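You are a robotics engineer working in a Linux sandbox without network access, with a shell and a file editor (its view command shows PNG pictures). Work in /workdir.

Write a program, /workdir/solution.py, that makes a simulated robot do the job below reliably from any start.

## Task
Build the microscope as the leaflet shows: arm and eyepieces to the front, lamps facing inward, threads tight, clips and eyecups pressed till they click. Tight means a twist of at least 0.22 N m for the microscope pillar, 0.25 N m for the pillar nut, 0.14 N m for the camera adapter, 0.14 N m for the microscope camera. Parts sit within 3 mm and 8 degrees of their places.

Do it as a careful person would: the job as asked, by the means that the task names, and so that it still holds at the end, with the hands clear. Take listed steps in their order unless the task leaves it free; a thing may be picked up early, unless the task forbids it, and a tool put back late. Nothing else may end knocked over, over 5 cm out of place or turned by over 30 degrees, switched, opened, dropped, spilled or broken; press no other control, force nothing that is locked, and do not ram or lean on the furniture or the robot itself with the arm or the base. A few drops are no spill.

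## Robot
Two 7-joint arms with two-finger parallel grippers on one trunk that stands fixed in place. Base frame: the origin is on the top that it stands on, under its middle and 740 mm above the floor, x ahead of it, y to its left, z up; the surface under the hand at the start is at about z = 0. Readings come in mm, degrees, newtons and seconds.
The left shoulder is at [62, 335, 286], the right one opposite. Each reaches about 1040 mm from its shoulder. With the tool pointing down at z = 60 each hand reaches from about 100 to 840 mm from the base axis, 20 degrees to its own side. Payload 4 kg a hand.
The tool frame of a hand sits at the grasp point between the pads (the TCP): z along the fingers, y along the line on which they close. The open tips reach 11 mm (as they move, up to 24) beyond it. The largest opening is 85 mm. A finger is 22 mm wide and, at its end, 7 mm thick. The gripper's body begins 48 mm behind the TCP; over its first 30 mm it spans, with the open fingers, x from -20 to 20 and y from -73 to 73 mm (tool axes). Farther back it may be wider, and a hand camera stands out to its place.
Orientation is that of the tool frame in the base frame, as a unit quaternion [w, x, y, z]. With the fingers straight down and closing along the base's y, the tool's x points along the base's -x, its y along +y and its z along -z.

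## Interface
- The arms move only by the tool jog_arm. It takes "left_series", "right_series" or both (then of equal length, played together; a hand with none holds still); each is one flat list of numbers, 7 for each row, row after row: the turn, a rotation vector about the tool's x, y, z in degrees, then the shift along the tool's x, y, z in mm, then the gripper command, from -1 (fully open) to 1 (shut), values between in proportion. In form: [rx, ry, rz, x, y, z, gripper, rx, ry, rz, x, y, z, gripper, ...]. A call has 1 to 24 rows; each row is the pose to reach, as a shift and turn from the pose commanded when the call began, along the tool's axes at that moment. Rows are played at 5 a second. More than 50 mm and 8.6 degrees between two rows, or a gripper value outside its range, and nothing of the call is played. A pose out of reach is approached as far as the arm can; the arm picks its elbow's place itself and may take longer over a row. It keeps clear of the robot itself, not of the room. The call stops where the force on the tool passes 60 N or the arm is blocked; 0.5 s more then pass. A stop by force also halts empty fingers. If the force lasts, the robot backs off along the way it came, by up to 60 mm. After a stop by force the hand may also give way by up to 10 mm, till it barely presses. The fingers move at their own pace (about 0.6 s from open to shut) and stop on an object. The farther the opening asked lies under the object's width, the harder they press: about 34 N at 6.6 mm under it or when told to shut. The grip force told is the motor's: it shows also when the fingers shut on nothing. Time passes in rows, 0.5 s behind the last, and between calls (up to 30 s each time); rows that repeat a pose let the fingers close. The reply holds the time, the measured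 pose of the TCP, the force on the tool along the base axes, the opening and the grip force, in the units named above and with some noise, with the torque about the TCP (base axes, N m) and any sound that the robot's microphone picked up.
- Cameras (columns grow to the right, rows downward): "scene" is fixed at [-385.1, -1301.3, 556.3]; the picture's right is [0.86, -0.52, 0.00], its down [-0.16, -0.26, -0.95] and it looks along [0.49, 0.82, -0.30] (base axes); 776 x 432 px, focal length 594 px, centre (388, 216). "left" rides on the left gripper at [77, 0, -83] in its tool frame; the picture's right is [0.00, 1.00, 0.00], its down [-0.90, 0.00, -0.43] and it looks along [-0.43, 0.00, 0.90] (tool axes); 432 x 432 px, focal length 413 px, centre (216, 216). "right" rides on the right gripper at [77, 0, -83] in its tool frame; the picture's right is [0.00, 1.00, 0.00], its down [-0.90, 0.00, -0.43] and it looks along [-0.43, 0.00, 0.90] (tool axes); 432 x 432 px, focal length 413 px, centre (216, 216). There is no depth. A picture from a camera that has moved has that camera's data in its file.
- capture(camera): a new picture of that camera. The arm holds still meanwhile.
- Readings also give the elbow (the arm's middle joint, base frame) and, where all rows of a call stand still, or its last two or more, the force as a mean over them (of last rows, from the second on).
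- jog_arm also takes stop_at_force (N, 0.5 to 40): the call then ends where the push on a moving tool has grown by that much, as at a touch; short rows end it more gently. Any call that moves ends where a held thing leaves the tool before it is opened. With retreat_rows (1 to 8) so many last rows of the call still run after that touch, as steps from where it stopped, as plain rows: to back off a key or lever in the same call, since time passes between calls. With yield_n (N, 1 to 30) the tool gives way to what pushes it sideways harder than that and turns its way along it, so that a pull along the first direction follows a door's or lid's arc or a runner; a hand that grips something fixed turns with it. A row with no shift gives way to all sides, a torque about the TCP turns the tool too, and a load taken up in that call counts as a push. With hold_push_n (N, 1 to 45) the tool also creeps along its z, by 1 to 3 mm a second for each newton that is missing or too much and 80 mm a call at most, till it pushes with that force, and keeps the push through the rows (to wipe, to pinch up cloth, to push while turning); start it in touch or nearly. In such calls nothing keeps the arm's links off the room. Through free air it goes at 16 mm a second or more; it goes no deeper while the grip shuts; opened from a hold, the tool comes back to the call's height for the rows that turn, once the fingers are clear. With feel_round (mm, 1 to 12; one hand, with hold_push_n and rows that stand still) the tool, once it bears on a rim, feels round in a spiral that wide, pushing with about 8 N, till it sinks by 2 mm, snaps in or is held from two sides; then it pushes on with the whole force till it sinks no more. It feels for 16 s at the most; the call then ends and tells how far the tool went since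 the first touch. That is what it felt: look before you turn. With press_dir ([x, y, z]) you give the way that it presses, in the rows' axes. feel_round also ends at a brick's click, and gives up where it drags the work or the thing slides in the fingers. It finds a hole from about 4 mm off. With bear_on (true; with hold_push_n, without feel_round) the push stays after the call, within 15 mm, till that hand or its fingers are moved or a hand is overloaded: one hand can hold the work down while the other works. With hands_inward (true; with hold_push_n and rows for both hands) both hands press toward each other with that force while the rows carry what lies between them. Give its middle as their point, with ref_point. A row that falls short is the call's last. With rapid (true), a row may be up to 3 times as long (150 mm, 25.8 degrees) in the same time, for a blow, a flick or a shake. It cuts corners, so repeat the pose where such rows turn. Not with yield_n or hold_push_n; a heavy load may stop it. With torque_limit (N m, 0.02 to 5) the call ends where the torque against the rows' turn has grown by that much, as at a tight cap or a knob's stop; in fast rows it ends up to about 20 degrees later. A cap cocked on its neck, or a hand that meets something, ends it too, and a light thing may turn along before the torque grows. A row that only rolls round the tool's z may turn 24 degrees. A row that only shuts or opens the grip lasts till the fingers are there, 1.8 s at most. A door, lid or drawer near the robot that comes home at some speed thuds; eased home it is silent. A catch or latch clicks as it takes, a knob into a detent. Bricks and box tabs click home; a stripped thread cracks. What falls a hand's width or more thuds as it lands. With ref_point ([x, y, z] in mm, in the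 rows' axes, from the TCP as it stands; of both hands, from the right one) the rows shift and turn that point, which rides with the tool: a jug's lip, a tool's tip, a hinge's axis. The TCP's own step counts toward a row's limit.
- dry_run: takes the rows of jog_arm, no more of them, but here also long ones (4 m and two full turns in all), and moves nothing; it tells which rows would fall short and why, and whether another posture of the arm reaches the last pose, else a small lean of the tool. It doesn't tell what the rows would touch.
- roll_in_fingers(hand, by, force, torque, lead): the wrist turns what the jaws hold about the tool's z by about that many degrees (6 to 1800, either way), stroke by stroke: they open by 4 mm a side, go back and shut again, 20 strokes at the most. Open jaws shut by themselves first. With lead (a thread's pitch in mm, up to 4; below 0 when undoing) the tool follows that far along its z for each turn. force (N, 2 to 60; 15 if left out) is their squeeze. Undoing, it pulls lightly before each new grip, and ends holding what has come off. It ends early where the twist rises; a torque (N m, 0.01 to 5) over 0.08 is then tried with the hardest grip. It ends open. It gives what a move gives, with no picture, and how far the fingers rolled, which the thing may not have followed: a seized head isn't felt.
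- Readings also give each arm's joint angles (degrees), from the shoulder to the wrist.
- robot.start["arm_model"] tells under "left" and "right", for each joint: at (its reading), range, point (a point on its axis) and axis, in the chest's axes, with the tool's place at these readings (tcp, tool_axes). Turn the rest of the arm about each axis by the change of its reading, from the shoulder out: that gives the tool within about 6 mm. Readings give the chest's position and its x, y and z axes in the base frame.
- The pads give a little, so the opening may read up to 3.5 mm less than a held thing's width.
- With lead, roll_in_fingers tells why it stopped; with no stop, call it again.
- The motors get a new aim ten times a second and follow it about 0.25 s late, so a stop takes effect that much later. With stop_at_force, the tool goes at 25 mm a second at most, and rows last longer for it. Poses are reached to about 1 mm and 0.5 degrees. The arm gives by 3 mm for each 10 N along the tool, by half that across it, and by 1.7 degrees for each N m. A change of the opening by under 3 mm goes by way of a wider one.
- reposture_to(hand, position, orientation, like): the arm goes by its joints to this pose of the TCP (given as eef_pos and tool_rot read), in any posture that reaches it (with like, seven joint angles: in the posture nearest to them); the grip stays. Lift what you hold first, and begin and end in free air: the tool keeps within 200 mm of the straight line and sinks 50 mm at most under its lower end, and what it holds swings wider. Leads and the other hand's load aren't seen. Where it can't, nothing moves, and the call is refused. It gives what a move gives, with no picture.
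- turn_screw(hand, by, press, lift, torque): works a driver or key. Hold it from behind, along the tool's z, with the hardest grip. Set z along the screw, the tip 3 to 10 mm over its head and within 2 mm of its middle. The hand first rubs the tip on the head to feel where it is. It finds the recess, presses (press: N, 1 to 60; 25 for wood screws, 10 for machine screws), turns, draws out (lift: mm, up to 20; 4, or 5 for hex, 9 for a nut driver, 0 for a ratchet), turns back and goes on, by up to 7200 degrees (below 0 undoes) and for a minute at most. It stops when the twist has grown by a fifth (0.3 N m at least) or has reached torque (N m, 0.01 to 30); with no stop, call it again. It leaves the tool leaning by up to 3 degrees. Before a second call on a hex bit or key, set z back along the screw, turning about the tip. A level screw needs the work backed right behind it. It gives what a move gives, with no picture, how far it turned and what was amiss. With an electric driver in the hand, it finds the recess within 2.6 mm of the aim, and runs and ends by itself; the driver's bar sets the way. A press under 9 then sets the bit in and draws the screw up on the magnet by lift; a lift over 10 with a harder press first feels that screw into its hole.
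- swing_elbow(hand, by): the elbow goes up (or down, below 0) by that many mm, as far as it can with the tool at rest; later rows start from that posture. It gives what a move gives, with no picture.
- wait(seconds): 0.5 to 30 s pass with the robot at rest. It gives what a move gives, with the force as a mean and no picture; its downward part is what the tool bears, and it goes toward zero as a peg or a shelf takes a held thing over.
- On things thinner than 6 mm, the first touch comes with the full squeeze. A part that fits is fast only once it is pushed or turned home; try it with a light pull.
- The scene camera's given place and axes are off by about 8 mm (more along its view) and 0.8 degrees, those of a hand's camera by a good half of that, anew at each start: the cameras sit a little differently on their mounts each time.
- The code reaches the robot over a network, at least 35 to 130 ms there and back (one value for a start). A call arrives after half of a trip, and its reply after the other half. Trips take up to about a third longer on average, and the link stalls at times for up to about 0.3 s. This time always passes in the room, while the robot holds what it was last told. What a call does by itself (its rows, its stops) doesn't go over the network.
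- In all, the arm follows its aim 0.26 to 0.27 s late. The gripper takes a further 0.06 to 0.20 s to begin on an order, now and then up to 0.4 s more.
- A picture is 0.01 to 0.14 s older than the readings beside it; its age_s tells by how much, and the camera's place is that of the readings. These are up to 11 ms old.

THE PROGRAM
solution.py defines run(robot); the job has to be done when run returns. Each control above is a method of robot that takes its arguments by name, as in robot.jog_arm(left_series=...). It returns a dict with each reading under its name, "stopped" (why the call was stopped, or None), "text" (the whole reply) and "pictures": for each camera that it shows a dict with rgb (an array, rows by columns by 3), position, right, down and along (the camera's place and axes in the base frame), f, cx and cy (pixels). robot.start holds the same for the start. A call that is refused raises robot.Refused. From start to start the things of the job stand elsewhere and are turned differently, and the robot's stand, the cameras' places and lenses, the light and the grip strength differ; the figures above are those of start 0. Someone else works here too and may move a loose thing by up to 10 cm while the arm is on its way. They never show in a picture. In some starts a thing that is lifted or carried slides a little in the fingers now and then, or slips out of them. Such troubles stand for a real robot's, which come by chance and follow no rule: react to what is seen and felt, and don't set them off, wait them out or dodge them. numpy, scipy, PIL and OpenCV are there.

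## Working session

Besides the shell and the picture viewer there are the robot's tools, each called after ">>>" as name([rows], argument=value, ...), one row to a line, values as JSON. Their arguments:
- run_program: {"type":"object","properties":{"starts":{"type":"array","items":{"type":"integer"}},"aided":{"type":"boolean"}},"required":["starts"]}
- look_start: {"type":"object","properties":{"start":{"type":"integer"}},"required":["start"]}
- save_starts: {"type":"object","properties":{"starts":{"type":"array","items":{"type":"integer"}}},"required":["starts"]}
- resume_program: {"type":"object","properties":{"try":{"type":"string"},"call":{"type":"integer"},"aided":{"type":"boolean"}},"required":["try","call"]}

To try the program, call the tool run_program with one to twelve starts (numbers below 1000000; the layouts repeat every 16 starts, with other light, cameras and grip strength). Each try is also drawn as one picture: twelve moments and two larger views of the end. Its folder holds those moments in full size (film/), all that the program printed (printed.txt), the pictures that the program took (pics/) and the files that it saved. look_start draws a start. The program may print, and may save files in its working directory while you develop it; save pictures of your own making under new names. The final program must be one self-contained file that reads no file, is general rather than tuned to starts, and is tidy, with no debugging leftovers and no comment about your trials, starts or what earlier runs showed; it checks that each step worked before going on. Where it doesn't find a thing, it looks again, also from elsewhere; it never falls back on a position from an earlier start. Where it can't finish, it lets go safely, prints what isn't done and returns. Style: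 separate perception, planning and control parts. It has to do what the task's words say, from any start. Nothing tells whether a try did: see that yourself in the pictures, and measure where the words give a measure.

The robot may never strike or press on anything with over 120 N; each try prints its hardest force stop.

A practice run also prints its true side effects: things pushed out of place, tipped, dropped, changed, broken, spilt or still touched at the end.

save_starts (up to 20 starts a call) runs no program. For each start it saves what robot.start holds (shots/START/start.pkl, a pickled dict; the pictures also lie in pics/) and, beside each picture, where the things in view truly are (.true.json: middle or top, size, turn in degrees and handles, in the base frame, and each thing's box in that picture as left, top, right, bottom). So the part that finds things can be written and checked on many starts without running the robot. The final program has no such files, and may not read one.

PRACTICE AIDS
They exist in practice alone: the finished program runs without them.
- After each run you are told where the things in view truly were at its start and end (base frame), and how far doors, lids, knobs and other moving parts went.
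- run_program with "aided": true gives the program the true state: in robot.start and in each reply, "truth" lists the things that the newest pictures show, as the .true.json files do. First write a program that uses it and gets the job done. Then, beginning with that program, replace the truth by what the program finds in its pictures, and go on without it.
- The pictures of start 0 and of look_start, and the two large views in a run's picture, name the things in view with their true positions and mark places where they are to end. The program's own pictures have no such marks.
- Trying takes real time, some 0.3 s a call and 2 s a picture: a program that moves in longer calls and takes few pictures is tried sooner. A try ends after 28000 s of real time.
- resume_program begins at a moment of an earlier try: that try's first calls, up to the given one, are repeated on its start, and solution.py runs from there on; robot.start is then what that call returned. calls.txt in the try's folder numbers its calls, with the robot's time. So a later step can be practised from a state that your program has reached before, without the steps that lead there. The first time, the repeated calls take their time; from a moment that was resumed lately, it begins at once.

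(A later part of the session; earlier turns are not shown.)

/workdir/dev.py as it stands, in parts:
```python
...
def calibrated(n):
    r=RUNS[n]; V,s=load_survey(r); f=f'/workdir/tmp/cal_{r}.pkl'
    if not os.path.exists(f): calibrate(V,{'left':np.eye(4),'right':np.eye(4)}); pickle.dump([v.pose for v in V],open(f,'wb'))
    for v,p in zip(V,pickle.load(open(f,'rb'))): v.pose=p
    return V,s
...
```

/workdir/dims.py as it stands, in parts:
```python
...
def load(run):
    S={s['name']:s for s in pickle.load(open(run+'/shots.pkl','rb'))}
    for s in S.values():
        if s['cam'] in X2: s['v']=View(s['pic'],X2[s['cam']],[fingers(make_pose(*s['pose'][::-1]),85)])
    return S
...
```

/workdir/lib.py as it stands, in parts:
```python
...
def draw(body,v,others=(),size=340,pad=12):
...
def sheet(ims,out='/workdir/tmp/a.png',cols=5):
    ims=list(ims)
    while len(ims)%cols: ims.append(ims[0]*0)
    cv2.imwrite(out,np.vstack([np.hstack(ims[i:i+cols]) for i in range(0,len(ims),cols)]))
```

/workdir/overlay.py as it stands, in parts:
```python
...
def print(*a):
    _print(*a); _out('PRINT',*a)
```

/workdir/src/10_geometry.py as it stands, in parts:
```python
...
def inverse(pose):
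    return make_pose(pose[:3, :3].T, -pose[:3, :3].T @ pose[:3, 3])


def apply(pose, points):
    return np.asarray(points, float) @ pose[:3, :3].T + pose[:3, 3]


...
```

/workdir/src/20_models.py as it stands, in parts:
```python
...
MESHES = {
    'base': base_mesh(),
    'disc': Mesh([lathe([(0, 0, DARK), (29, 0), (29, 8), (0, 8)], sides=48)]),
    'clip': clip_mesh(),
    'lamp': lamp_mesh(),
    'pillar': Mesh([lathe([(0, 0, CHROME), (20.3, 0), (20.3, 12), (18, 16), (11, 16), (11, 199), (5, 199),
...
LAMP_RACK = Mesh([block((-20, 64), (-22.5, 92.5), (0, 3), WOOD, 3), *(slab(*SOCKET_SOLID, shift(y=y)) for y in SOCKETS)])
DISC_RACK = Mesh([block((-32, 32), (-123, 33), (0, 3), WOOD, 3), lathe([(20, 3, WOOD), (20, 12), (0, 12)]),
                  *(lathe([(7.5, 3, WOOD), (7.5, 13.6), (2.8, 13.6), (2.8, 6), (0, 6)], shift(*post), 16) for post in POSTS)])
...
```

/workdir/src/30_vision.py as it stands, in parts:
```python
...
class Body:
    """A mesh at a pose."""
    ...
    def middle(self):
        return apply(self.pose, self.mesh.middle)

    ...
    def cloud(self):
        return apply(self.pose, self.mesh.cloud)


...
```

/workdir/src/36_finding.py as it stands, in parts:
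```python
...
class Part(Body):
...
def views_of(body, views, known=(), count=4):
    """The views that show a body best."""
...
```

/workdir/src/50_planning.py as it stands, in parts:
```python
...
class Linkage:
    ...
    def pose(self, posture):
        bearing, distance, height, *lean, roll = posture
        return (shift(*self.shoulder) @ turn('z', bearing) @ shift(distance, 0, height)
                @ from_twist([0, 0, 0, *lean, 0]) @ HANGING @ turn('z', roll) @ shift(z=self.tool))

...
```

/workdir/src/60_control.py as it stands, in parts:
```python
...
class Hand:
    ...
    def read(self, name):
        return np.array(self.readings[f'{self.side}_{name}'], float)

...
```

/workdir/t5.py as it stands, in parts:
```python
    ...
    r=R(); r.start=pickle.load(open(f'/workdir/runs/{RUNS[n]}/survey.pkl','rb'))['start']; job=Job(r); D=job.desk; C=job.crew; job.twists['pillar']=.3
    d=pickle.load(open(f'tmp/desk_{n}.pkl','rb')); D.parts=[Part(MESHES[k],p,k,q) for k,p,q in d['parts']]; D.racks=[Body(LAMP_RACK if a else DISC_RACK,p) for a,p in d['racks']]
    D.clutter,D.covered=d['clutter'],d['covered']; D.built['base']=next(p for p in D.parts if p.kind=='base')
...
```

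```bash
cd /workdir && cut -c1-200 runs/029_start19/log.txt | grep -v -e '  force' -e '  lower' -e stroke | head -170
```

```text
   8     21 strength [17.9, 17.2]
  94    134 mount left [ 3.46 -0.72 -5.11  0.34 -0.09 -0.15]
  94    134 mount right [-1.31 -4.83  4.44  0.18 -0.12 -0.28]
  94    134 parts; missing [] racks 2 cpu 65 clip 211,-291,6 L0 q0.85 | disc 206,-179,12 L0 q0.84 | clip 217,-250,6 L0 q0.85 | head 105,-751,-0 L0 q0.75 | sleeve 490,-551,0 L0 q0.72 | zoom 108,-516,-0
 122    219 mount left [ 3.57 -0.82 -5.03  0.34 -0.09 -0.16]
 122    219 mount right [-1.22 -4.86  4.51  0.18 -0.12 -0.28]
 122    219 ===== fit the stage disc real 277 cpu 80
 124    240 plan disc right 35 30 cost 1.79
 128    247 seen disc [ 0.21  0.12 -0.    0.   -0.    0.  ] 0.50 k0128_0
 142    263 grip 57.30 21.8 [-0.04  0.11  0.03] [ 0.28 -0.    0.86  0.16 -0.15  0.04]
 144    264 in hand [-0.15  0.27  0.11 -0.52 -0.09  0.37] 0.39 k0144_1
 148    272 in hand [-1.01  0.22  0.77 -0.09  0.55  0.06] 0.61 0.64 k0148_2
 148    272 PRINT The disc has slid in the fingers by 1 mm and 1 degrees.
 151    274 in hand [-0.13 -0.03  0.66 -0.08 -0.03  0.06] 0.64 0.65 k0151_3
 151    274 locate base [ 0.23  0.28 -0.    0.   -0.   -0.18] 0.60 3265 k0151_4
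 177    302 after [-0.16 -0.08 -1.15  0.08 -0.    0.  ] 0.87 245 k0177_5
 177    302 ===== fit the first clip real 358 cpu 90
 178    302 plan clip right 25 60 cost 1.66
 181    312 seen clip [-0.15 -0.34 -0.   -0.   -0.   -0.07] 0.82 k0181_6
 192    324 grip 12.10 22.1 [0.33 0.13 1.21] [ 0.58  0.23 -0.38 -0.17  0.11 -0.04]
 194    325 in hand [-0.52  0.23 -0.56  0.19 -0.72 -0.22] 0.58 k0194_7
 198    332 in hand [-0.11 -0.02 -0.29  0.09 -0.16  0.  ] 0.68 0.70 k0198_8
 201    334 in hand [ 0.14 -0.1  -0.09  0.11 -0.14  0.03] 0.74 0.77 k0201_9
 201    334 locate base [-0.41 -0.03 -0.    0.   -0.    0.24] 0.66 2533 k0201_10
 216    350   SOUND snap
 226    362 after [ 0.14 -0.11  0.25 -0.02 -0.04 -0.23] 0.79 179 k0226_11
 226    362 ===== fit the second clip real 418 cpu 97
 227    362 plan clip right 25 60 cost 1.76
 230    373 seen clip [-0.13 -0.16 -0.    0.   -0.    0.03] 0.79 k0230_12
 244    387 grip 12.10 21.7 [ 0.2  -0.05 -0.12] [-0.05 -0.13  0.47 -0.04 -0.26  0.36]
 246    388 in hand [-0.6   0.28 -0.59  0.08 -0.38 -0.08] 0.44 k0246_13
 250    395 in hand [-0.06  0.07 -0.02  0.03 -0.2  -0.07] 0.69 0.69 k0250_14
 253    398 in hand [ 0.04 -0.17  0.08  0.   -0.03 -0.01] 0.72 0.71 k0253_15
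 253    398 locate base [ 0.38  0.2  -0.   -0.   -0.   -0.17] 0.64 2121 k0253_16
 266    412   SOUND snap
 282    430 after [-0.29 -0.05  0.43  0.03 -0.08  0.2 ] 0.79 176 k0282_17
 282    430 ===== fit the first lamp real 483 cpu 105
 284    435 plan lamp left -25 0 cost 1.44
 287    443 seen lamp [ 0.14 -0.27  0.13  0.21  0.14  0.25] 0.75 k0287_18
 301    458 grip 16.30 22.2 [-0.05  0.15  0.22] [ 0.24  0.06  0.45  0.27  0.16 -0.11]
 303    459 in hand [-0.02  0.03  0.49 -0.02  0.36 -0.05] 0.47 k0303_19
 308    466 in hand [-3.    0.05  8.54 -0.01 -1.37  0.  ] 0.22 0.47 k0308_20
 308    466 PRINT The lamp has slid in the fingers by 9 mm and 1 degrees.
 312    470 in hand [-0.22  0.09  0.04 -0.    0.    0.02] 0.47 0.51 k0312_21
 312    470 locate base [-0.5  -1.01 -0.    0.   -0.    0.05] 0.61 2365 k0312_22
 341    502 after [1.03 0.07 0.6  0.08 0.32 0.23] 0.57 370 k0341_23
 341    502 ===== fit the second lamp real 544 cpu 109
 344    511 plan lamp right 15 180 cost 0.71
 348    520 seen lamp [-0.05  0.02 -0.47  0.62  0.02 -0.25] 0.62 k0348_24
 361    536 grip 15.90 21.2 [ 0.11 -0.19  0.44] [-0.68  0.26 -0.85  0.09 -0.1  -0.16]
 363    537 in hand [ 0.22 -0.12  0.21 -0.    0.19 -0.03] 0.24 k0363_25
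 368    548 in hand [-0.47  0.07  0.62 -0.03 -0.75  0.02] 0.57 0.61 k0368_26
 371    550 in hand [-0.51 -0.03 -0.08 -0.03 -0.04 -0.01] 0.59 0.60 k0371_27
 371    550 locate base [ 0.26  2.39 -0.   -0.   -0.    0.02] 0.66 2570 k0371_28
 402    585 after [ 0.59 -0.18 -1.85 -0.05  0.11 -0.18] 0.59 371 k0402_29
 402    585 ===== fit the pillar real 622 cpu 112
 403    585 plan pillar right 0 345 cost 1.37
 406    591 seen pillar [ 0.94  0.19 -0.   -0.    0.    0.  ] 0.53 k0406_30
 416    603 grip 21.30 21.8 [ 0.   -0.22  0.73] [-0.33 -0.37  0.38  0.01  0.11  0.4 ]
 418    604 in hand [-0.06  0.47  0.19 -0.06 -0.19  0.  ] 0.50 k0418_31
 422    611 in hand [-2.12 -0.01  0.02  0.06  0.45  0.  ] 0.63 0.70 k0422_32
 422    611 PRINT The pillar has slid in the fingers by 2 mm and 0 degrees.
 425    613 in hand [-0.06  0.03 -0.04 -0.02  0.06  0.  ] 0.70 0.70 k0425_33
 425    613 locate base [-2.79 -1.82 -0.    0.    0.    0.06] 0.66 1547 k0425_34
 612    863   tighten False 0.19 [ 3.72  3.22 -0.08] [ -0.15   1.69 182.41] 
 621    874 after [ 1.8  -0.09 -1.77  0.03  0.22  0.  ] 0.66 337 k0621_35
 621    874 ===== tighten the pillar real 938 cpu 116
 623    878 plan pillar left -55 270 cost 5.48
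 628    891 locate base [ 2.15 -1.03 -0.   -0.    0.   -0.2 ] 0.74 1037 k0628_36
 628    891 locate pillar [ 0.2   0.09 -0.    0.   -0.    0.  ] 0.64 324 k0628_37
 643    909 grip 41.10 21.7 [-0.05 -0.01  0.21] [-0.38 -0.31 -0.27 -0.31  0.02 -0.13]
 648    918   tighten False 0.25 [  4.39 -13.09   0.06] [ 2.84 10.48 23.9 ] 
 656    928 ===== fit the riser sleeve real 986 cpu 119
 659    942 plan sleeve right 55 240 cost 2.32
 663    948 seen sleeve [ 0.49  1.37 -0.   -0.   -0.   -0.  ] 0.64 k0663_38
 673    960 grip 33.00 21.9 [ 0.07 -0.4   0.03] [ 0.21  0.13  0.13  0.13 -0.18 -0.2 ]
 675    960 in hand [ 0.23 -0.43 -0.08 -0.16  0.19  0.22] 0.78 k0675_39
 680    969 in hand [-0.36 -0.19 -0.15  0.15  0.28 -0.22] 0.66 0.67 k0680_40
 683    971 in hand [-0.38 -0.03 -0.29  0.1   0.11 -0.15] 0.72 0.71 k0683_41
 683    971 locate base [0. 0. 0. 0. 0. 0.] 0.00 0 k0683_42
 683    971 locate pillar [0. 0. 0. 0. 0. 0.] 0.00 0 k0683_43
 732   1030 after [ 0.87  1.59 -0.47 -0.6   0.27  0.  ] 0.68 471 k0732_44
 732   1030 ===== fit the focus arm real 1088 cpu 125
 733   1030 plan arm right 0 270 cost 0.90
 736   1038 seen arm [-0.48 -0.31 -0.    0.   -0.   -0.01] 0.60 k0736_45
 747   1051 grip 68.00 21.1 [-0.42 -0.03  0.5 ] [0.49 0.87 0.95 0.16 0.   0.13]
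 749   1052 in hand [-0.06  0.15  0.26 -0.06 -0.61 -0.05] 0.53 k0749_46
 753   1059 in hand [-0.02 -0.03  0.32  0.06  0.13  0.06] 0.57 0.57 k0753_47
 756   1062 in hand [ 0.33 -0.11  0.17 -0.01  0.14  0.  ] 0.54 0.54 k0756_48
 756   1062 locate base [ 0.78  0.88 -0.    0.   -0.    0.04] 0.72 1825 k0756_49
 756   1062 locate pillar [-0.3   0.29  0.    0.   -0.   -0.  ] 0.64 170 k0756_50
 809   1123 after [-0.44  0.16 -0.01  0.14 -0.16 -0.1 ] 0.56 1769 k0809_51
 809   1123 ===== fit the collar real 1194 cpu 130
 810   1123 plan collar right 0 345 cost 0.45
 814   1137 seen collar [-0.21 -0.23 -0.    0.    0.    0.  ] 0.45 k0814_52
 822   1147 grip 37.40 21.9 [-0.15 -0.03  0.24] [ 0.   -0.21  0.3   0.01  0.11 -0.07]
 824   1148 in hand [-0.79  0.48  1.2   0.01 -0.56 -0.01] 0.55 k0824_53
 828   1155 in hand [-0.45  0.03  0.48  0.09 -0.6  -0.  ] 0.75 0.75 k0828_54
 832   1158 in hand [-0.27  0.03  0.25  0.08 -0.68 -0.01] 0.76 0.76 k0832_55
 832   1158 locate base [-2.55  0.16 -0.    0.   -0.    0.01] 0.74 1076 k0832_56
 832   1158 locate pillar [ 2.71 -0.36 -0.    0.    0.    0.  ] 0.59 380 k0832_57
 866   1196 after [-0.46 -0.88 -0.7  -0.02  0.26  0.  ] 0.80 391 k0866_58
 866   1196 ===== fit the pillar nut real 1259 cpu 140
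 868   1214 plan nut left -15 225 cost 1.51
 872   1228 seen nut [ 0.43  0.09  0.   -0.    0.   -0.  ] 0.60 k0872_59
 884   1241 grip 39.50 21.8 [-0.14 -0.73  2.43] [ 0.   -0.84 -0.97  0.04 -0.06 -0.06]
 886   1242 in hand [-0.23 -0.16 -0.71 -0.    0.31  0.  ] 0.39 k0886_60
 890   1248 in hand [ 0.37 -0.29  0.05 -0.08  0.13 -0.02] 0.35 0.39 k0890_61
 909   1276 plan nut right 0 345 cost 0.36
 913   1285 seen nut [-0.76 -0.29  0.   -0.   -0.    0.  ] 0.51 k0913_62
 926   1299 grip 39.50 21.5 [ 0.13 -0.04  0.27] [-0.5  -0.68 -0.31 -0.26  0.02 -0.28]
 928   1300 in hand [-0.2   0.15 -0.03 -0.04  0.21 -0.  ] 0.28 k0928_63
 932   1308 in hand [ 0.53  0.12  0.55 -0.04  0.28  0.  ] 0.32 0.33 k0932_64
 935   1310 in hand [ 0.53  0.4   0.48 -0.07  0.22  0.  ] 0.35 0.37 k0935_65
 935   1310 locate base [ 0.1  -0.02 -0.    0.   -0.   -0.08] 0.75 1168 k0935_66
 935   1310 locate pillar [-0.27 -0.99 -0.    0.    0.    0.  ] 0.59 314 k0935_67
1098   1564   tighten False 0.27 [-0.25 -2.24  0.67] [ 0.67 -0.98 16.4 ] 
1107   1574 after [-0.57  0.77  1.21 -0.07 -0.04  0.  ] 0.39 491 k1107_68
1107   1574 ===== turn the arm to the front real 1632 cpu 164
1113   1582 locate base [ 2.54 -0.42 -0.   -0.   -0.    0.05] 0.73 1384 k1113_69
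1113   1582 locate focus arm [-2.26  0.7  -0.   -0.   -0.   -1.98] 0.58 2354 k1113_70
1113   1582 locate focus arm [-0.02 -0.   -0.   -0.   -0.   -0.01] 0.58 2354 k1113_71
1113   1582 skew focus arm 1.07
1113   1582 ===== fit the zoom body real 1639 cpu 165
1114   1582 plan zoom right 15 285 cost 0.59
1118   1596 seen zoom [-0.06 -0.04 -0.    0.    0.   -0.  ] 0.61 k1118_72
1132   1611 grip 58.30 22.0 [-0.37 -0.25 -0.25] [ 0.64 -0.43  0.07 -0.04  0.41  0.02]
1134   1612 in hand [-0.69  0.14  1.09 -0.06 -0.03 -0.  ] 0.66 k1134_73
1139   1620 in hand [-0.14  0.22 -0.43 -0.05 -0.03 -0.02] 0.63 0.63 k1139_74
1142   1622 in hand [ 0.13  0.38  0.08 -0.09 -0.01 -0.01] 0.62 0.63 k1142_75
1142   1622 locate focus arm [-0.46  0.35 -0.   -0.   -0.   -0.12] 0.56 2104 k1142_76
1171   1655 after [-0.84  0.72 -0.87  0.18 -0.13  0.  ] 0.73 1013 k1171_77
1171   1655 ===== fit the viewing head real 1709 cpu 174
1172   1655 plan head right 0 270 cost 0.01
1176   1664 seen head [-0.07 -0.01 -0.    0.    0.   -0.16] 0.68 k1176_78
1187   1677 grip 31.80 21.7 [0.32 0.08 0.16] [-0.7   0.07  0.14  0.18  0.18 -0.08]
1189   1678 in hand [-0.4   0.33  0.99  0.18 -0.33  0.31] 0.73 k1189_79
1194   1687 in hand [-0.01 -0.42 -0.2   0.07 -0.02 -0.06] 0.61 0.61 k1194_80
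1197   1689 in hand [ 0.05 -0.28  0.08 -0.01 -0.06 -0.11] 0.61 0.61 k1197_81
1197   1689 locate zoom body [-0.35  0.29 -0.    0.   -0.    0.  ] 0.62 336 k1197_82
1226   1721 after [-0.39  1.   -1.04  0.2   0.08  0.11] 0.67 1602 k1226_83
1226   1721 ===== fit the relay lens real 1771 cpu 181
1227   1721 plan relay right 25 240 cost 1.49
1231   1732 seen relay [-0.3  -0.24 -0.    0.   -0.    0.  ] 0.59 k1231_84
1243   1745 grip 19.60 21.9 [ 0.18 -0.16 -0.1 ] [ 0.19 -0.15 -0.49 -0.17 -0.06  0.18]
1245   1746 in hand [-0.24 -0.48  0.56  0.11  0.24 -0.06] 0.44 k1245_85
1249   1753 in hand [-1.16  0.05  4.39 -0.03  0.25  0.  ] 0.33 0.64 k1249_86
1249   1753 PRINT The relay has slid in the fingers by 5 mm and 0 degrees.
1252   1755 in hand [ 0.01 -0.04 -0.11  0.02  0.1  -0.01] 0.69 0.69 k1252_87
1252   1755 locate viewing head [-0.05  0.76 -0.    0.    0.    0.13] 0.62 2916 k1252_88
1284   1790 after [-0.08 -0.13 -1.51 -0.06  0.03 -0.  ] 0.75 204 k1284_89
1284   1790 ===== fit the camera adapter real 1830 cpu 188
1285   1790 plan adapter right 0 270 cost 0.00
1289   1797 seen adapter [-0.17 -0.21  0.    0.   -0.   -0.  ] 0.72 k1289_90
1303   1811 grip 33.70 21.7 [-0.17  0.11  0.15] [ 0.29 -0.14 -0.21 -0.32  0.16  0.4 ]
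1305   1812 in hand [-0.11 -0.05  0.07  0.03 -0.58  0.  ] 0.61 k1305_91
1310   1822 in hand [-0.5   0.43  0.2   0.19 -0.58  0.01] 0.58 0.58 k1310_92
1313   1824 in hand [-0.47  0.63 -0.08  0.18 -0.15  0.01] 0.58 0.57 k1313_93
1313   1824 locate viewing head [-0.77 -1.4  -0.    0.    0.   -0.86] 0.55 1344 k1313_94
1418   1975   tighten True 0.01 [-0.16  0.02  0.67] [ 0.77 -0.52 44.3 ] 
1426   1984 after [ 0.72 -0.39 -0.92  0.08  0.36  0.  ] 0.71 546 k1426_95
1426   1984 ===== fit the camera real 2070 cpu 192
1427   1984 plan camera right 0 270 cost 0.03
1430   1990 seen camera [-0.23  0.01 -0.   -0.   -0.   -0.5 ] 0.53 k1430_96
1444   2005 grip 47.90 22.0 [-0.27 -0.13  0.09] [ 0.18 -0.5   0.35 -0.17  0.32  0.11]
1446   2006 in hand [-0.75  0.15  0.44 -0.06  0.04  0.03] 0.53 k1446_97
1451   2016 in hand [-0.16  0.24  0.51  0.05  0.05 -0.01] 0.71 0.72 k1451_98
1454   2018 in hand [-0.63  0.48  0.11 -0.03  0.18  0.01] 0.71 0.71 k1454_99
1454   2018 locate viewing head [  1.21   1.59  -0.    -0.     0.   -11.66] 0.55 772 k1454_100
1556   2171   tighten True -0.04 [-0.6   0.16  0.28] [ 0.51 -0.33 38.8 ] 
```

View /workdir/start0/pics/000_scene.png

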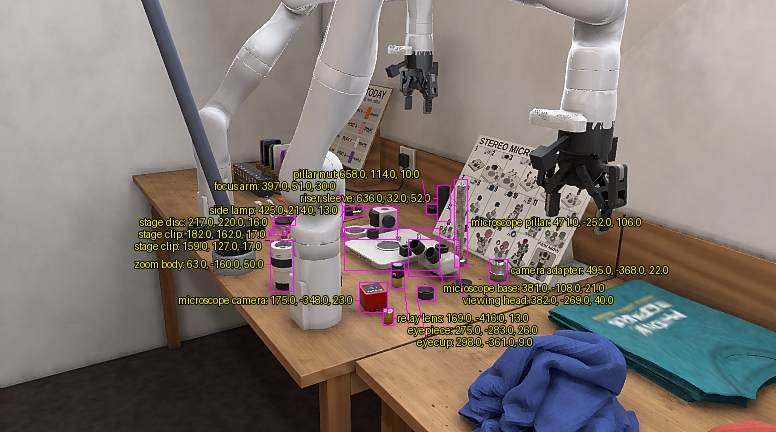

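```bash
cd /workdir && cat lib.py tmp/q3.py; (OMP_NUM_THREADS=1 timeout 550 python3 t5.py 0 4 5 7 8 > tmp/o1 2>&1 &) ; OMP_NUM_THREADS=1 timeout 550 python3 t5.py 9 10 12 13 14 > tmp/o2 2>&1; cat tmp/o1 tmp/o2
```

```text
import glob,pickle,time,sys
for _f in sorted(glob.glob('/workdir/src/*.py')): exec(compile(open(_f).read(),_f,'exec'))
np.set_printoptions(precision=2,suppress=True,linewidth=160)
def loadv(f,width=None):
    d=pickle.load(open(f,'rb')); T=d['told']
    v=View(dict(rgb=d['rgb'],position=T[:3,3],right=T[:3,0],down=T[:3,1],along=T[:3,2],f=d['f'],cx=d['rgb'].shape[1]/2,cy=d['rgb'].shape[0]/2),d.get('side')); v.pose=d['pose']; v.d=d
    if d.get('hand') is not None and d.get('width') is not None: v.own_parts=[Body(Mesh([block(*b,DARK) for b in finger_boxes(d['width'])]),d['hand'])]
    return v
def draw(body,v,others=(),size=340,pad=12):
    o=Outline(body,v,others)
    if not len(o.index): return np.zeros((size,size,3),np.uint8)
    c=(o.pixels.min(0)+o.pixels.max(0))/2; r=np.ptp(o.pixels,axis=0).max()/2+pad; k=size/2/r
    im=cv2.warpAffine(v.rgb[...,::-1].copy(),np.array([[k,0,size/2-k*c[0]],[0,k,size/2-k*c[1]]]),(size,size),flags=cv2.INTER_CUBIC)
    im=(255*(im/255)**.75).astype(np.uint8)
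    pl,f=o.nearest(np.zeros(len(o.index)),1.0)
    for p,ff in zip((o.pixels-c)*k+size/2,f): cv2.circle(im,(int(p[0]*16),int(p[1]*16)),14,(0,255,0) if ff>.3 else (0,0,255),-1,cv2.LINE_AA,4)
    return im
def sheet(ims,out='/workdir/tmp/a.png',cols=5):
    ims=list(ims)
    while len(ims)%cols: ims.append(ims[0]*0)
    cv2.imwrite(out,np.vstack([np.hstack(ims[i:i+cols]) for i in range(0,len(ims),cols)]))
exec(open('/workdir/dev.py').read())
import copy
for r in sorted(glob.glob('/workdir/runs/029_start*')):
    r=os.path.basename(r); ref=None
    for l in open(f'/workdir/runs/{r}/log.txt'):
        if ' grip ' in l: ref=None
        if 'in hand' not in l: continue
        b,V,built=kept(r,l.split()[-1]); v=V[0]; v.own_parts=v.own_parts[:1]
        if ref is None:
            ref=(b,v); o=Outline(b,v,reach=3); p0,f0=o.nearest(np.zeros(len(o.index)),1.5)
            J=o.jacobian(v.own_parts[0].pose); w=o.weights*np.hypot(J[:,0],J[:,2])*f0
            print(); print(r[-2:],'%-8s'%[k for k,m in MESHES.items() if m is b.mesh][0],'%4.0f'%w.sum(),end=' ')
            continue
        v2=copy.copy(ref[1]); v2.__dict__.pop('smooth',None); v2.rgb=v.rgb
        o2=Outline(ref[0],v2,reach=5); f1=o2.nearest(p0,0.8)[1]
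        print('| %.2f %.2f %s'%((w*f1).sum()/(w*f0).sum(),(w*np.minimum(f1/np.maximum(f0,.01),1)).sum()/w.sum(),' '.join(l.split()[-3:-1])),end=' ')
0 159s [ 381. -108.] disc R0/0.3, clip R0/0.4, clip R0/0.6, lamp R15/1.0, lamp* FAIL, pill R0/1.4, foot R45/3.9, slee R55/2.2, arm L0/0.6, coll L0/0.5, nut L0/1.7, zoom L0/0.1, head R0/0.1, rela R35/1.6, adap L-35/1.5 R0/0.0, came R35/1.3 R0/0.0, eyep L0/0.2, eyep L25/1.4, eyec L-15/0.9, eyec R0/0.9
4 140s [ 324. -407.] disc R0/1.1, clip R0/0.4, clip R0/0.4, lamp L-15/1.4, lamp FAIL, pill R0/1.3, foot R45/2.7, slee R55/2.1, arm R15/1.1, coll R0/0.5, nut L0/0.9 R0/0.4, zoom R0/0.0, head R0/0.0, rela R35/1.7, adap R0/0.0, came R0/0.5, eyep R25/1.0, eyep R15/0.8, eyec R25/1.3, eyec R15/1.2
5 95s [ 346. -354.] disc R0/0.9, clip R15/0.7, clip* R25/1.8, lamp R15/1.2, lamp R15/0.7, pill R0/0.0, foot NONE, slee R55/2.0, arm R15/1.1, coll R0/0.9, nut L35/2.6 R0/0.4, zoom R15/0.7, head R0/0.2, rela R15/0.8, adap R0/0.0, came R0/0.4, eyep R25/1.0, eyep R15/1.0, eyec R25/1.3, eyec R15/1.2
9 145s [ 151. -172.] disc L0/0.7, clip L25/2.2, clip* L15/1.5, lamp FAIL, lamp* R55/6.4, pill L0/0.2, foot L45/3.4, slee R55/2.2, arm R25/1.2, coll L0/0.5, nut R0/0.4, zoom R15/0.5, head R0/0.0, rela R0/0.8, adap R0/0.0, came R0/0.3, eyep L-25/1.1, eyep R35/1.9, eyec R25/2.8, eyec R25/2.9
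10 116s [ 311. -416.] disc R0/1.8, clip R15/0.7, clip R0/0.7, lamp L-15/0.8, lamp* FAIL, pill R0/0.9, foot NONE, slee R45/2.9, arm R15/1.1, coll R0/0.6, nut R0/0.4, zoom R15/0.8, head R0/0.0, rela R0/0.3, adap R0/0.0, came R0/0.0, eyep R25/1.0, eyep R15/0.8, eyec R25/1.3, eyec R15/1.3
```

```bash
cd /workdir && cat tmp/o1 tmp/o2 | cut -c1-200; cat > tmp/map.py <<'E'
exec(open('/workdir/dev.py').read())
ims=[]
for n in map(int,sys.argv[1:]):
    d=pickle.load(open(f'tmp/desk_{n}.pkl','rb')); im=np.full((500,800,3),255,np.uint8)
    def P(p): return np.c_[(450-p[:,1])*.55,(800-p[:,0])*.55].astype(int)
    def dots(p,c):
        for q in P(p): cv2.circle(im,tuple(map(int,q)),1,c,-1)
    dots(d['clutter'],(200,200,200))
    for a,p in d['racks']: dots(Body(LAMP_RACK if a else DISC_RACK,p).cloud,(120,200,240))
    for k,p,q in d['parts']:
        b=Part(MESHES[k],p,k,q); dots(b.cloud,(0,0,255) if b.lean>8 else (0,140,0) if k in('lamp','clip') else (230,230,230) if k=='base' else (255,120,0))
        if k=='base': dots(apply(p,[[75,0,0],[75,3,0],[78,0,0]]),(0,0,0))
        cv2.putText(im,k[:4],tuple(map(int,P(b.middle[None])[0])),0,.4,(0,0,0))
    for y in(335,-335): cv2.circle(im,tuple(map(int,P(np.array([[62,y]]))[0])),26,(0,0,0))
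    cv2.putText(im,str(n),(10,30),0,1,(0,0,0)); ims.append(im)
sheet(ims,cols=2)
E
python3 tmp/map.py 0 4 9 10 12 13
```

```text
0 159s [ 381. -108.] disc R0/0.3, clip R0/0.4, clip R0/0.6, lamp R15/1.0, lamp* FAIL, pill R0/1.4, foot R45/3.9, slee R55/2.2, arm L0/0.6, coll L0/0.5, nut L0/1.7, zoom L0/0.1, head R0/0.1, rela R35/1
4 140s [ 324. -407.] disc R0/1.1, clip R0/0.4, clip R0/0.4, lamp L-15/1.4, lamp FAIL, pill R0/1.3, foot R45/2.7, slee R55/2.1, arm R15/1.1, coll R0/0.5, nut L0/0.9 R0/0.4, zoom R0/0.0, head R0/0.0, re
5 95s [ 346. -354.] disc R0/0.9, clip R15/0.7, clip* R25/1.8, lamp R15/1.2, lamp R15/0.7, pill R0/0.0, foot NONE, slee R55/2.0, arm R15/1.1, coll R0/0.9, nut L35/2.6 R0/0.4, zoom R15/0.7, head R0/0.2,
9 145s [ 151. -172.] disc L0/0.7, clip L25/2.2, clip* L15/1.5, lamp FAIL, lamp* R55/6.4, pill L0/0.2, foot L45/3.4, slee R55/2.2, arm R25/1.2, coll L0/0.5, nut R0/0.4, zoom R15/0.5, head R0/0.0, rela 
10 116s [ 311. -416.] disc R0/1.8, clip R15/0.7, clip R0/0.7, lamp L-15/0.8, lamp* FAIL, pill R0/0.9, foot NONE, slee R45/2.9, arm R15/1.1, coll R0/0.6, nut R0/0.4, zoom R15/0.8, head R0/0.0, rela R0/
```

View /workdir/tmp/a.png

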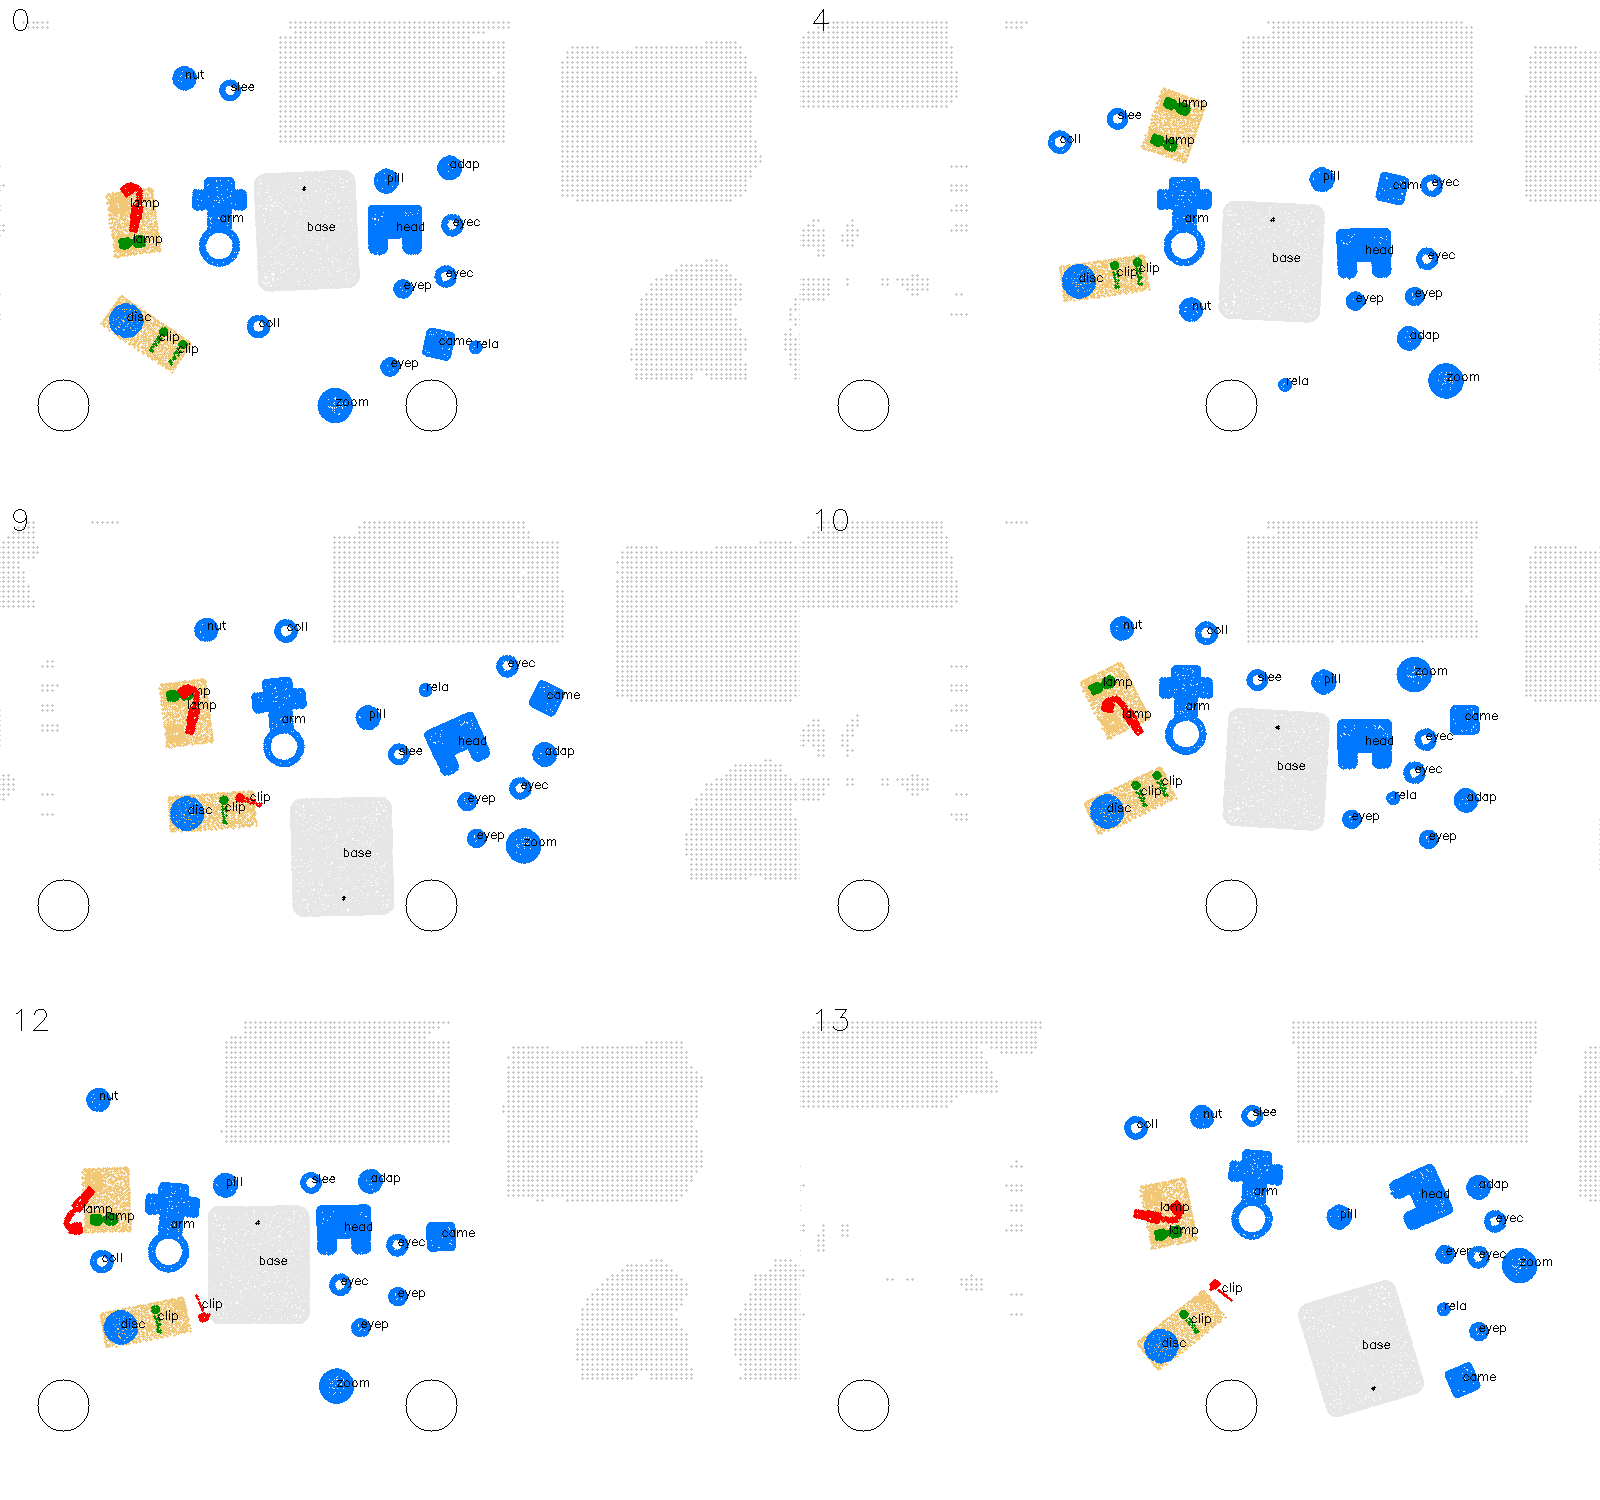

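```bash
cd /workdir && cat > tmp/l1.py <<'E'
exec(open('/workdir/dev.py').read())
ims=[]
for n in (0,9,10,12,13):
    d=pickle.load(open(f'tmp/desk_{n}.pkl','rb')); V,s=calibrated(n)
    L=[Part(MESHES[k],p,k,q) for k,p,q in d['parts'] if k=='lamp']; L=max(L,key=lambda p:p.lean)
    R=[Body(LAMP_RACK,p) for a,p in d['racks'] if a][0]
    print(n,L.pose[:3].round(2).tolist(),L.cloud[:,2].min(), (inverse(R.pose)@L.pose)[:3,3])
    vs=views_of(L,V)[:2]
    for v in vs: ims+=[draw(R,v,size=380,pad=20)]
    if len(vs)<2: ims.append(ims[-1]*0)
sheet(ims,cols=4)
E
OMP_NUM_THREADS=1 python3 tmp/l1.py; cat tmp/o1 tmp/o2 | cut -c1-400
```

```text
0 [[0.19, 0.0, 0.98, 380.27], [0.98, -0.01, -0.19, 207.81], [0.01, 1.0, -0.01, 11.6]] 2.4610600293950213 [20.03 20.74 11.6 ]
9 [[0.21, -0.02, 0.98, 376.48], [0.98, -0.01, -0.21, 105.27], [0.01, 1.0, 0.02, 11.46]] 3.9058011777679456 [24.51 -0.65 11.46]
10 [[-0.53, 0.02, 0.85, 376.69], [0.85, -0.02, 0.53, -168.37], [0.03, 1.0, -0.0, 11.07]] 2.59410998480919 [ 37.4  -37.89  11.07]
12 [[-0.64, 0.01, -0.77, 454.91], [-0.77, 0.02, 0.64, 283.74], [0.02, 1.0, -0.01, 9.19]] 0.022550885675350685 [-4.33 55.11  9.19]
13 [[0.98, -0.02, -0.19, 411.58], [-0.19, 0.0, -0.98, -159.53], [0.02, 1.0, -0.0, 11.59]] 3.0058446886902086 [-36.37  46.93  11.59]
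0 159s [ 381. -108.] disc R0/0.3, clip R0/0.4, clip R0/0.6, lamp R15/1.0, lamp* FAIL, pill R0/1.4, foot R45/3.9, slee R55/2.2, arm L0/0.6, coll L0/0.5, nut L0/1.7, zoom L0/0.1, head R0/0.1, rela R35/1.6, adap L-35/1.5 R0/0.0, came R35/1.3 R0/0.0, eyep L0/0.2, eyep L25/1.4, eyec L-15/0.9, eyec R0/0.9
4 140s [ 324. -407.] disc R0/1.1, clip R0/0.4, clip R0/0.4, lamp L-15/1.4, lamp FAIL, pill R0/1.3, foot R45/2.7, slee R55/2.1, arm R15/1.1, coll R0/0.5, nut L0/0.9 R0/0.4, zoom R0/0.0, head R0/0.0, rela R35/1.7, adap R0/0.0, came R0/0.5, eyep R25/1.0, eyep R15/0.8, eyec R25/1.3, eyec R15/1.2
5 95s [ 346. -354.] disc R0/0.9, clip R15/0.7, clip* R25/1.8, lamp R15/1.2, lamp R15/0.7, pill R0/0.0, foot NONE, slee R55/2.0, arm R15/1.1, coll R0/0.9, nut L35/2.6 R0/0.4, zoom R15/0.7, head R0/0.2, rela R15/0.8, adap R0/0.0, came R0/0.4, eyep R25/1.0, eyep R15/1.0, eyec R25/1.3, eyec R15/1.2
9 145s [ 151. -172.] disc L0/0.7, clip L25/2.2, clip* L15/1.5, lamp FAIL, lamp* R55/6.4, pill L0/0.2, foot L45/3.4, slee R55/2.2, arm R25/1.2, coll L0/0.5, nut R0/0.4, zoom R15/0.5, head R0/0.0, rela R0/0.8, adap R0/0.0, came R0/0.3, eyep L-25/1.1, eyep R35/1.9, eyec R25/2.8, eyec R25/2.9
10 116s [ 311. -416.] disc R0/1.8, clip R15/0.7, clip R0/0.7, lamp L-15/0.8, lamp* FAIL, pill R0/0.9, foot NONE, slee R45/2.9, arm R15/1.1, coll R0/0.6, nut R0/0.4, zoom R15/0.8, head R0/0.0, rela R0/0.3, adap R0/0.0, came R0/0.0, eyep R25/1.0, eyep R15/0.8, eyec R25/1.3, eyec R15/1.3
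```

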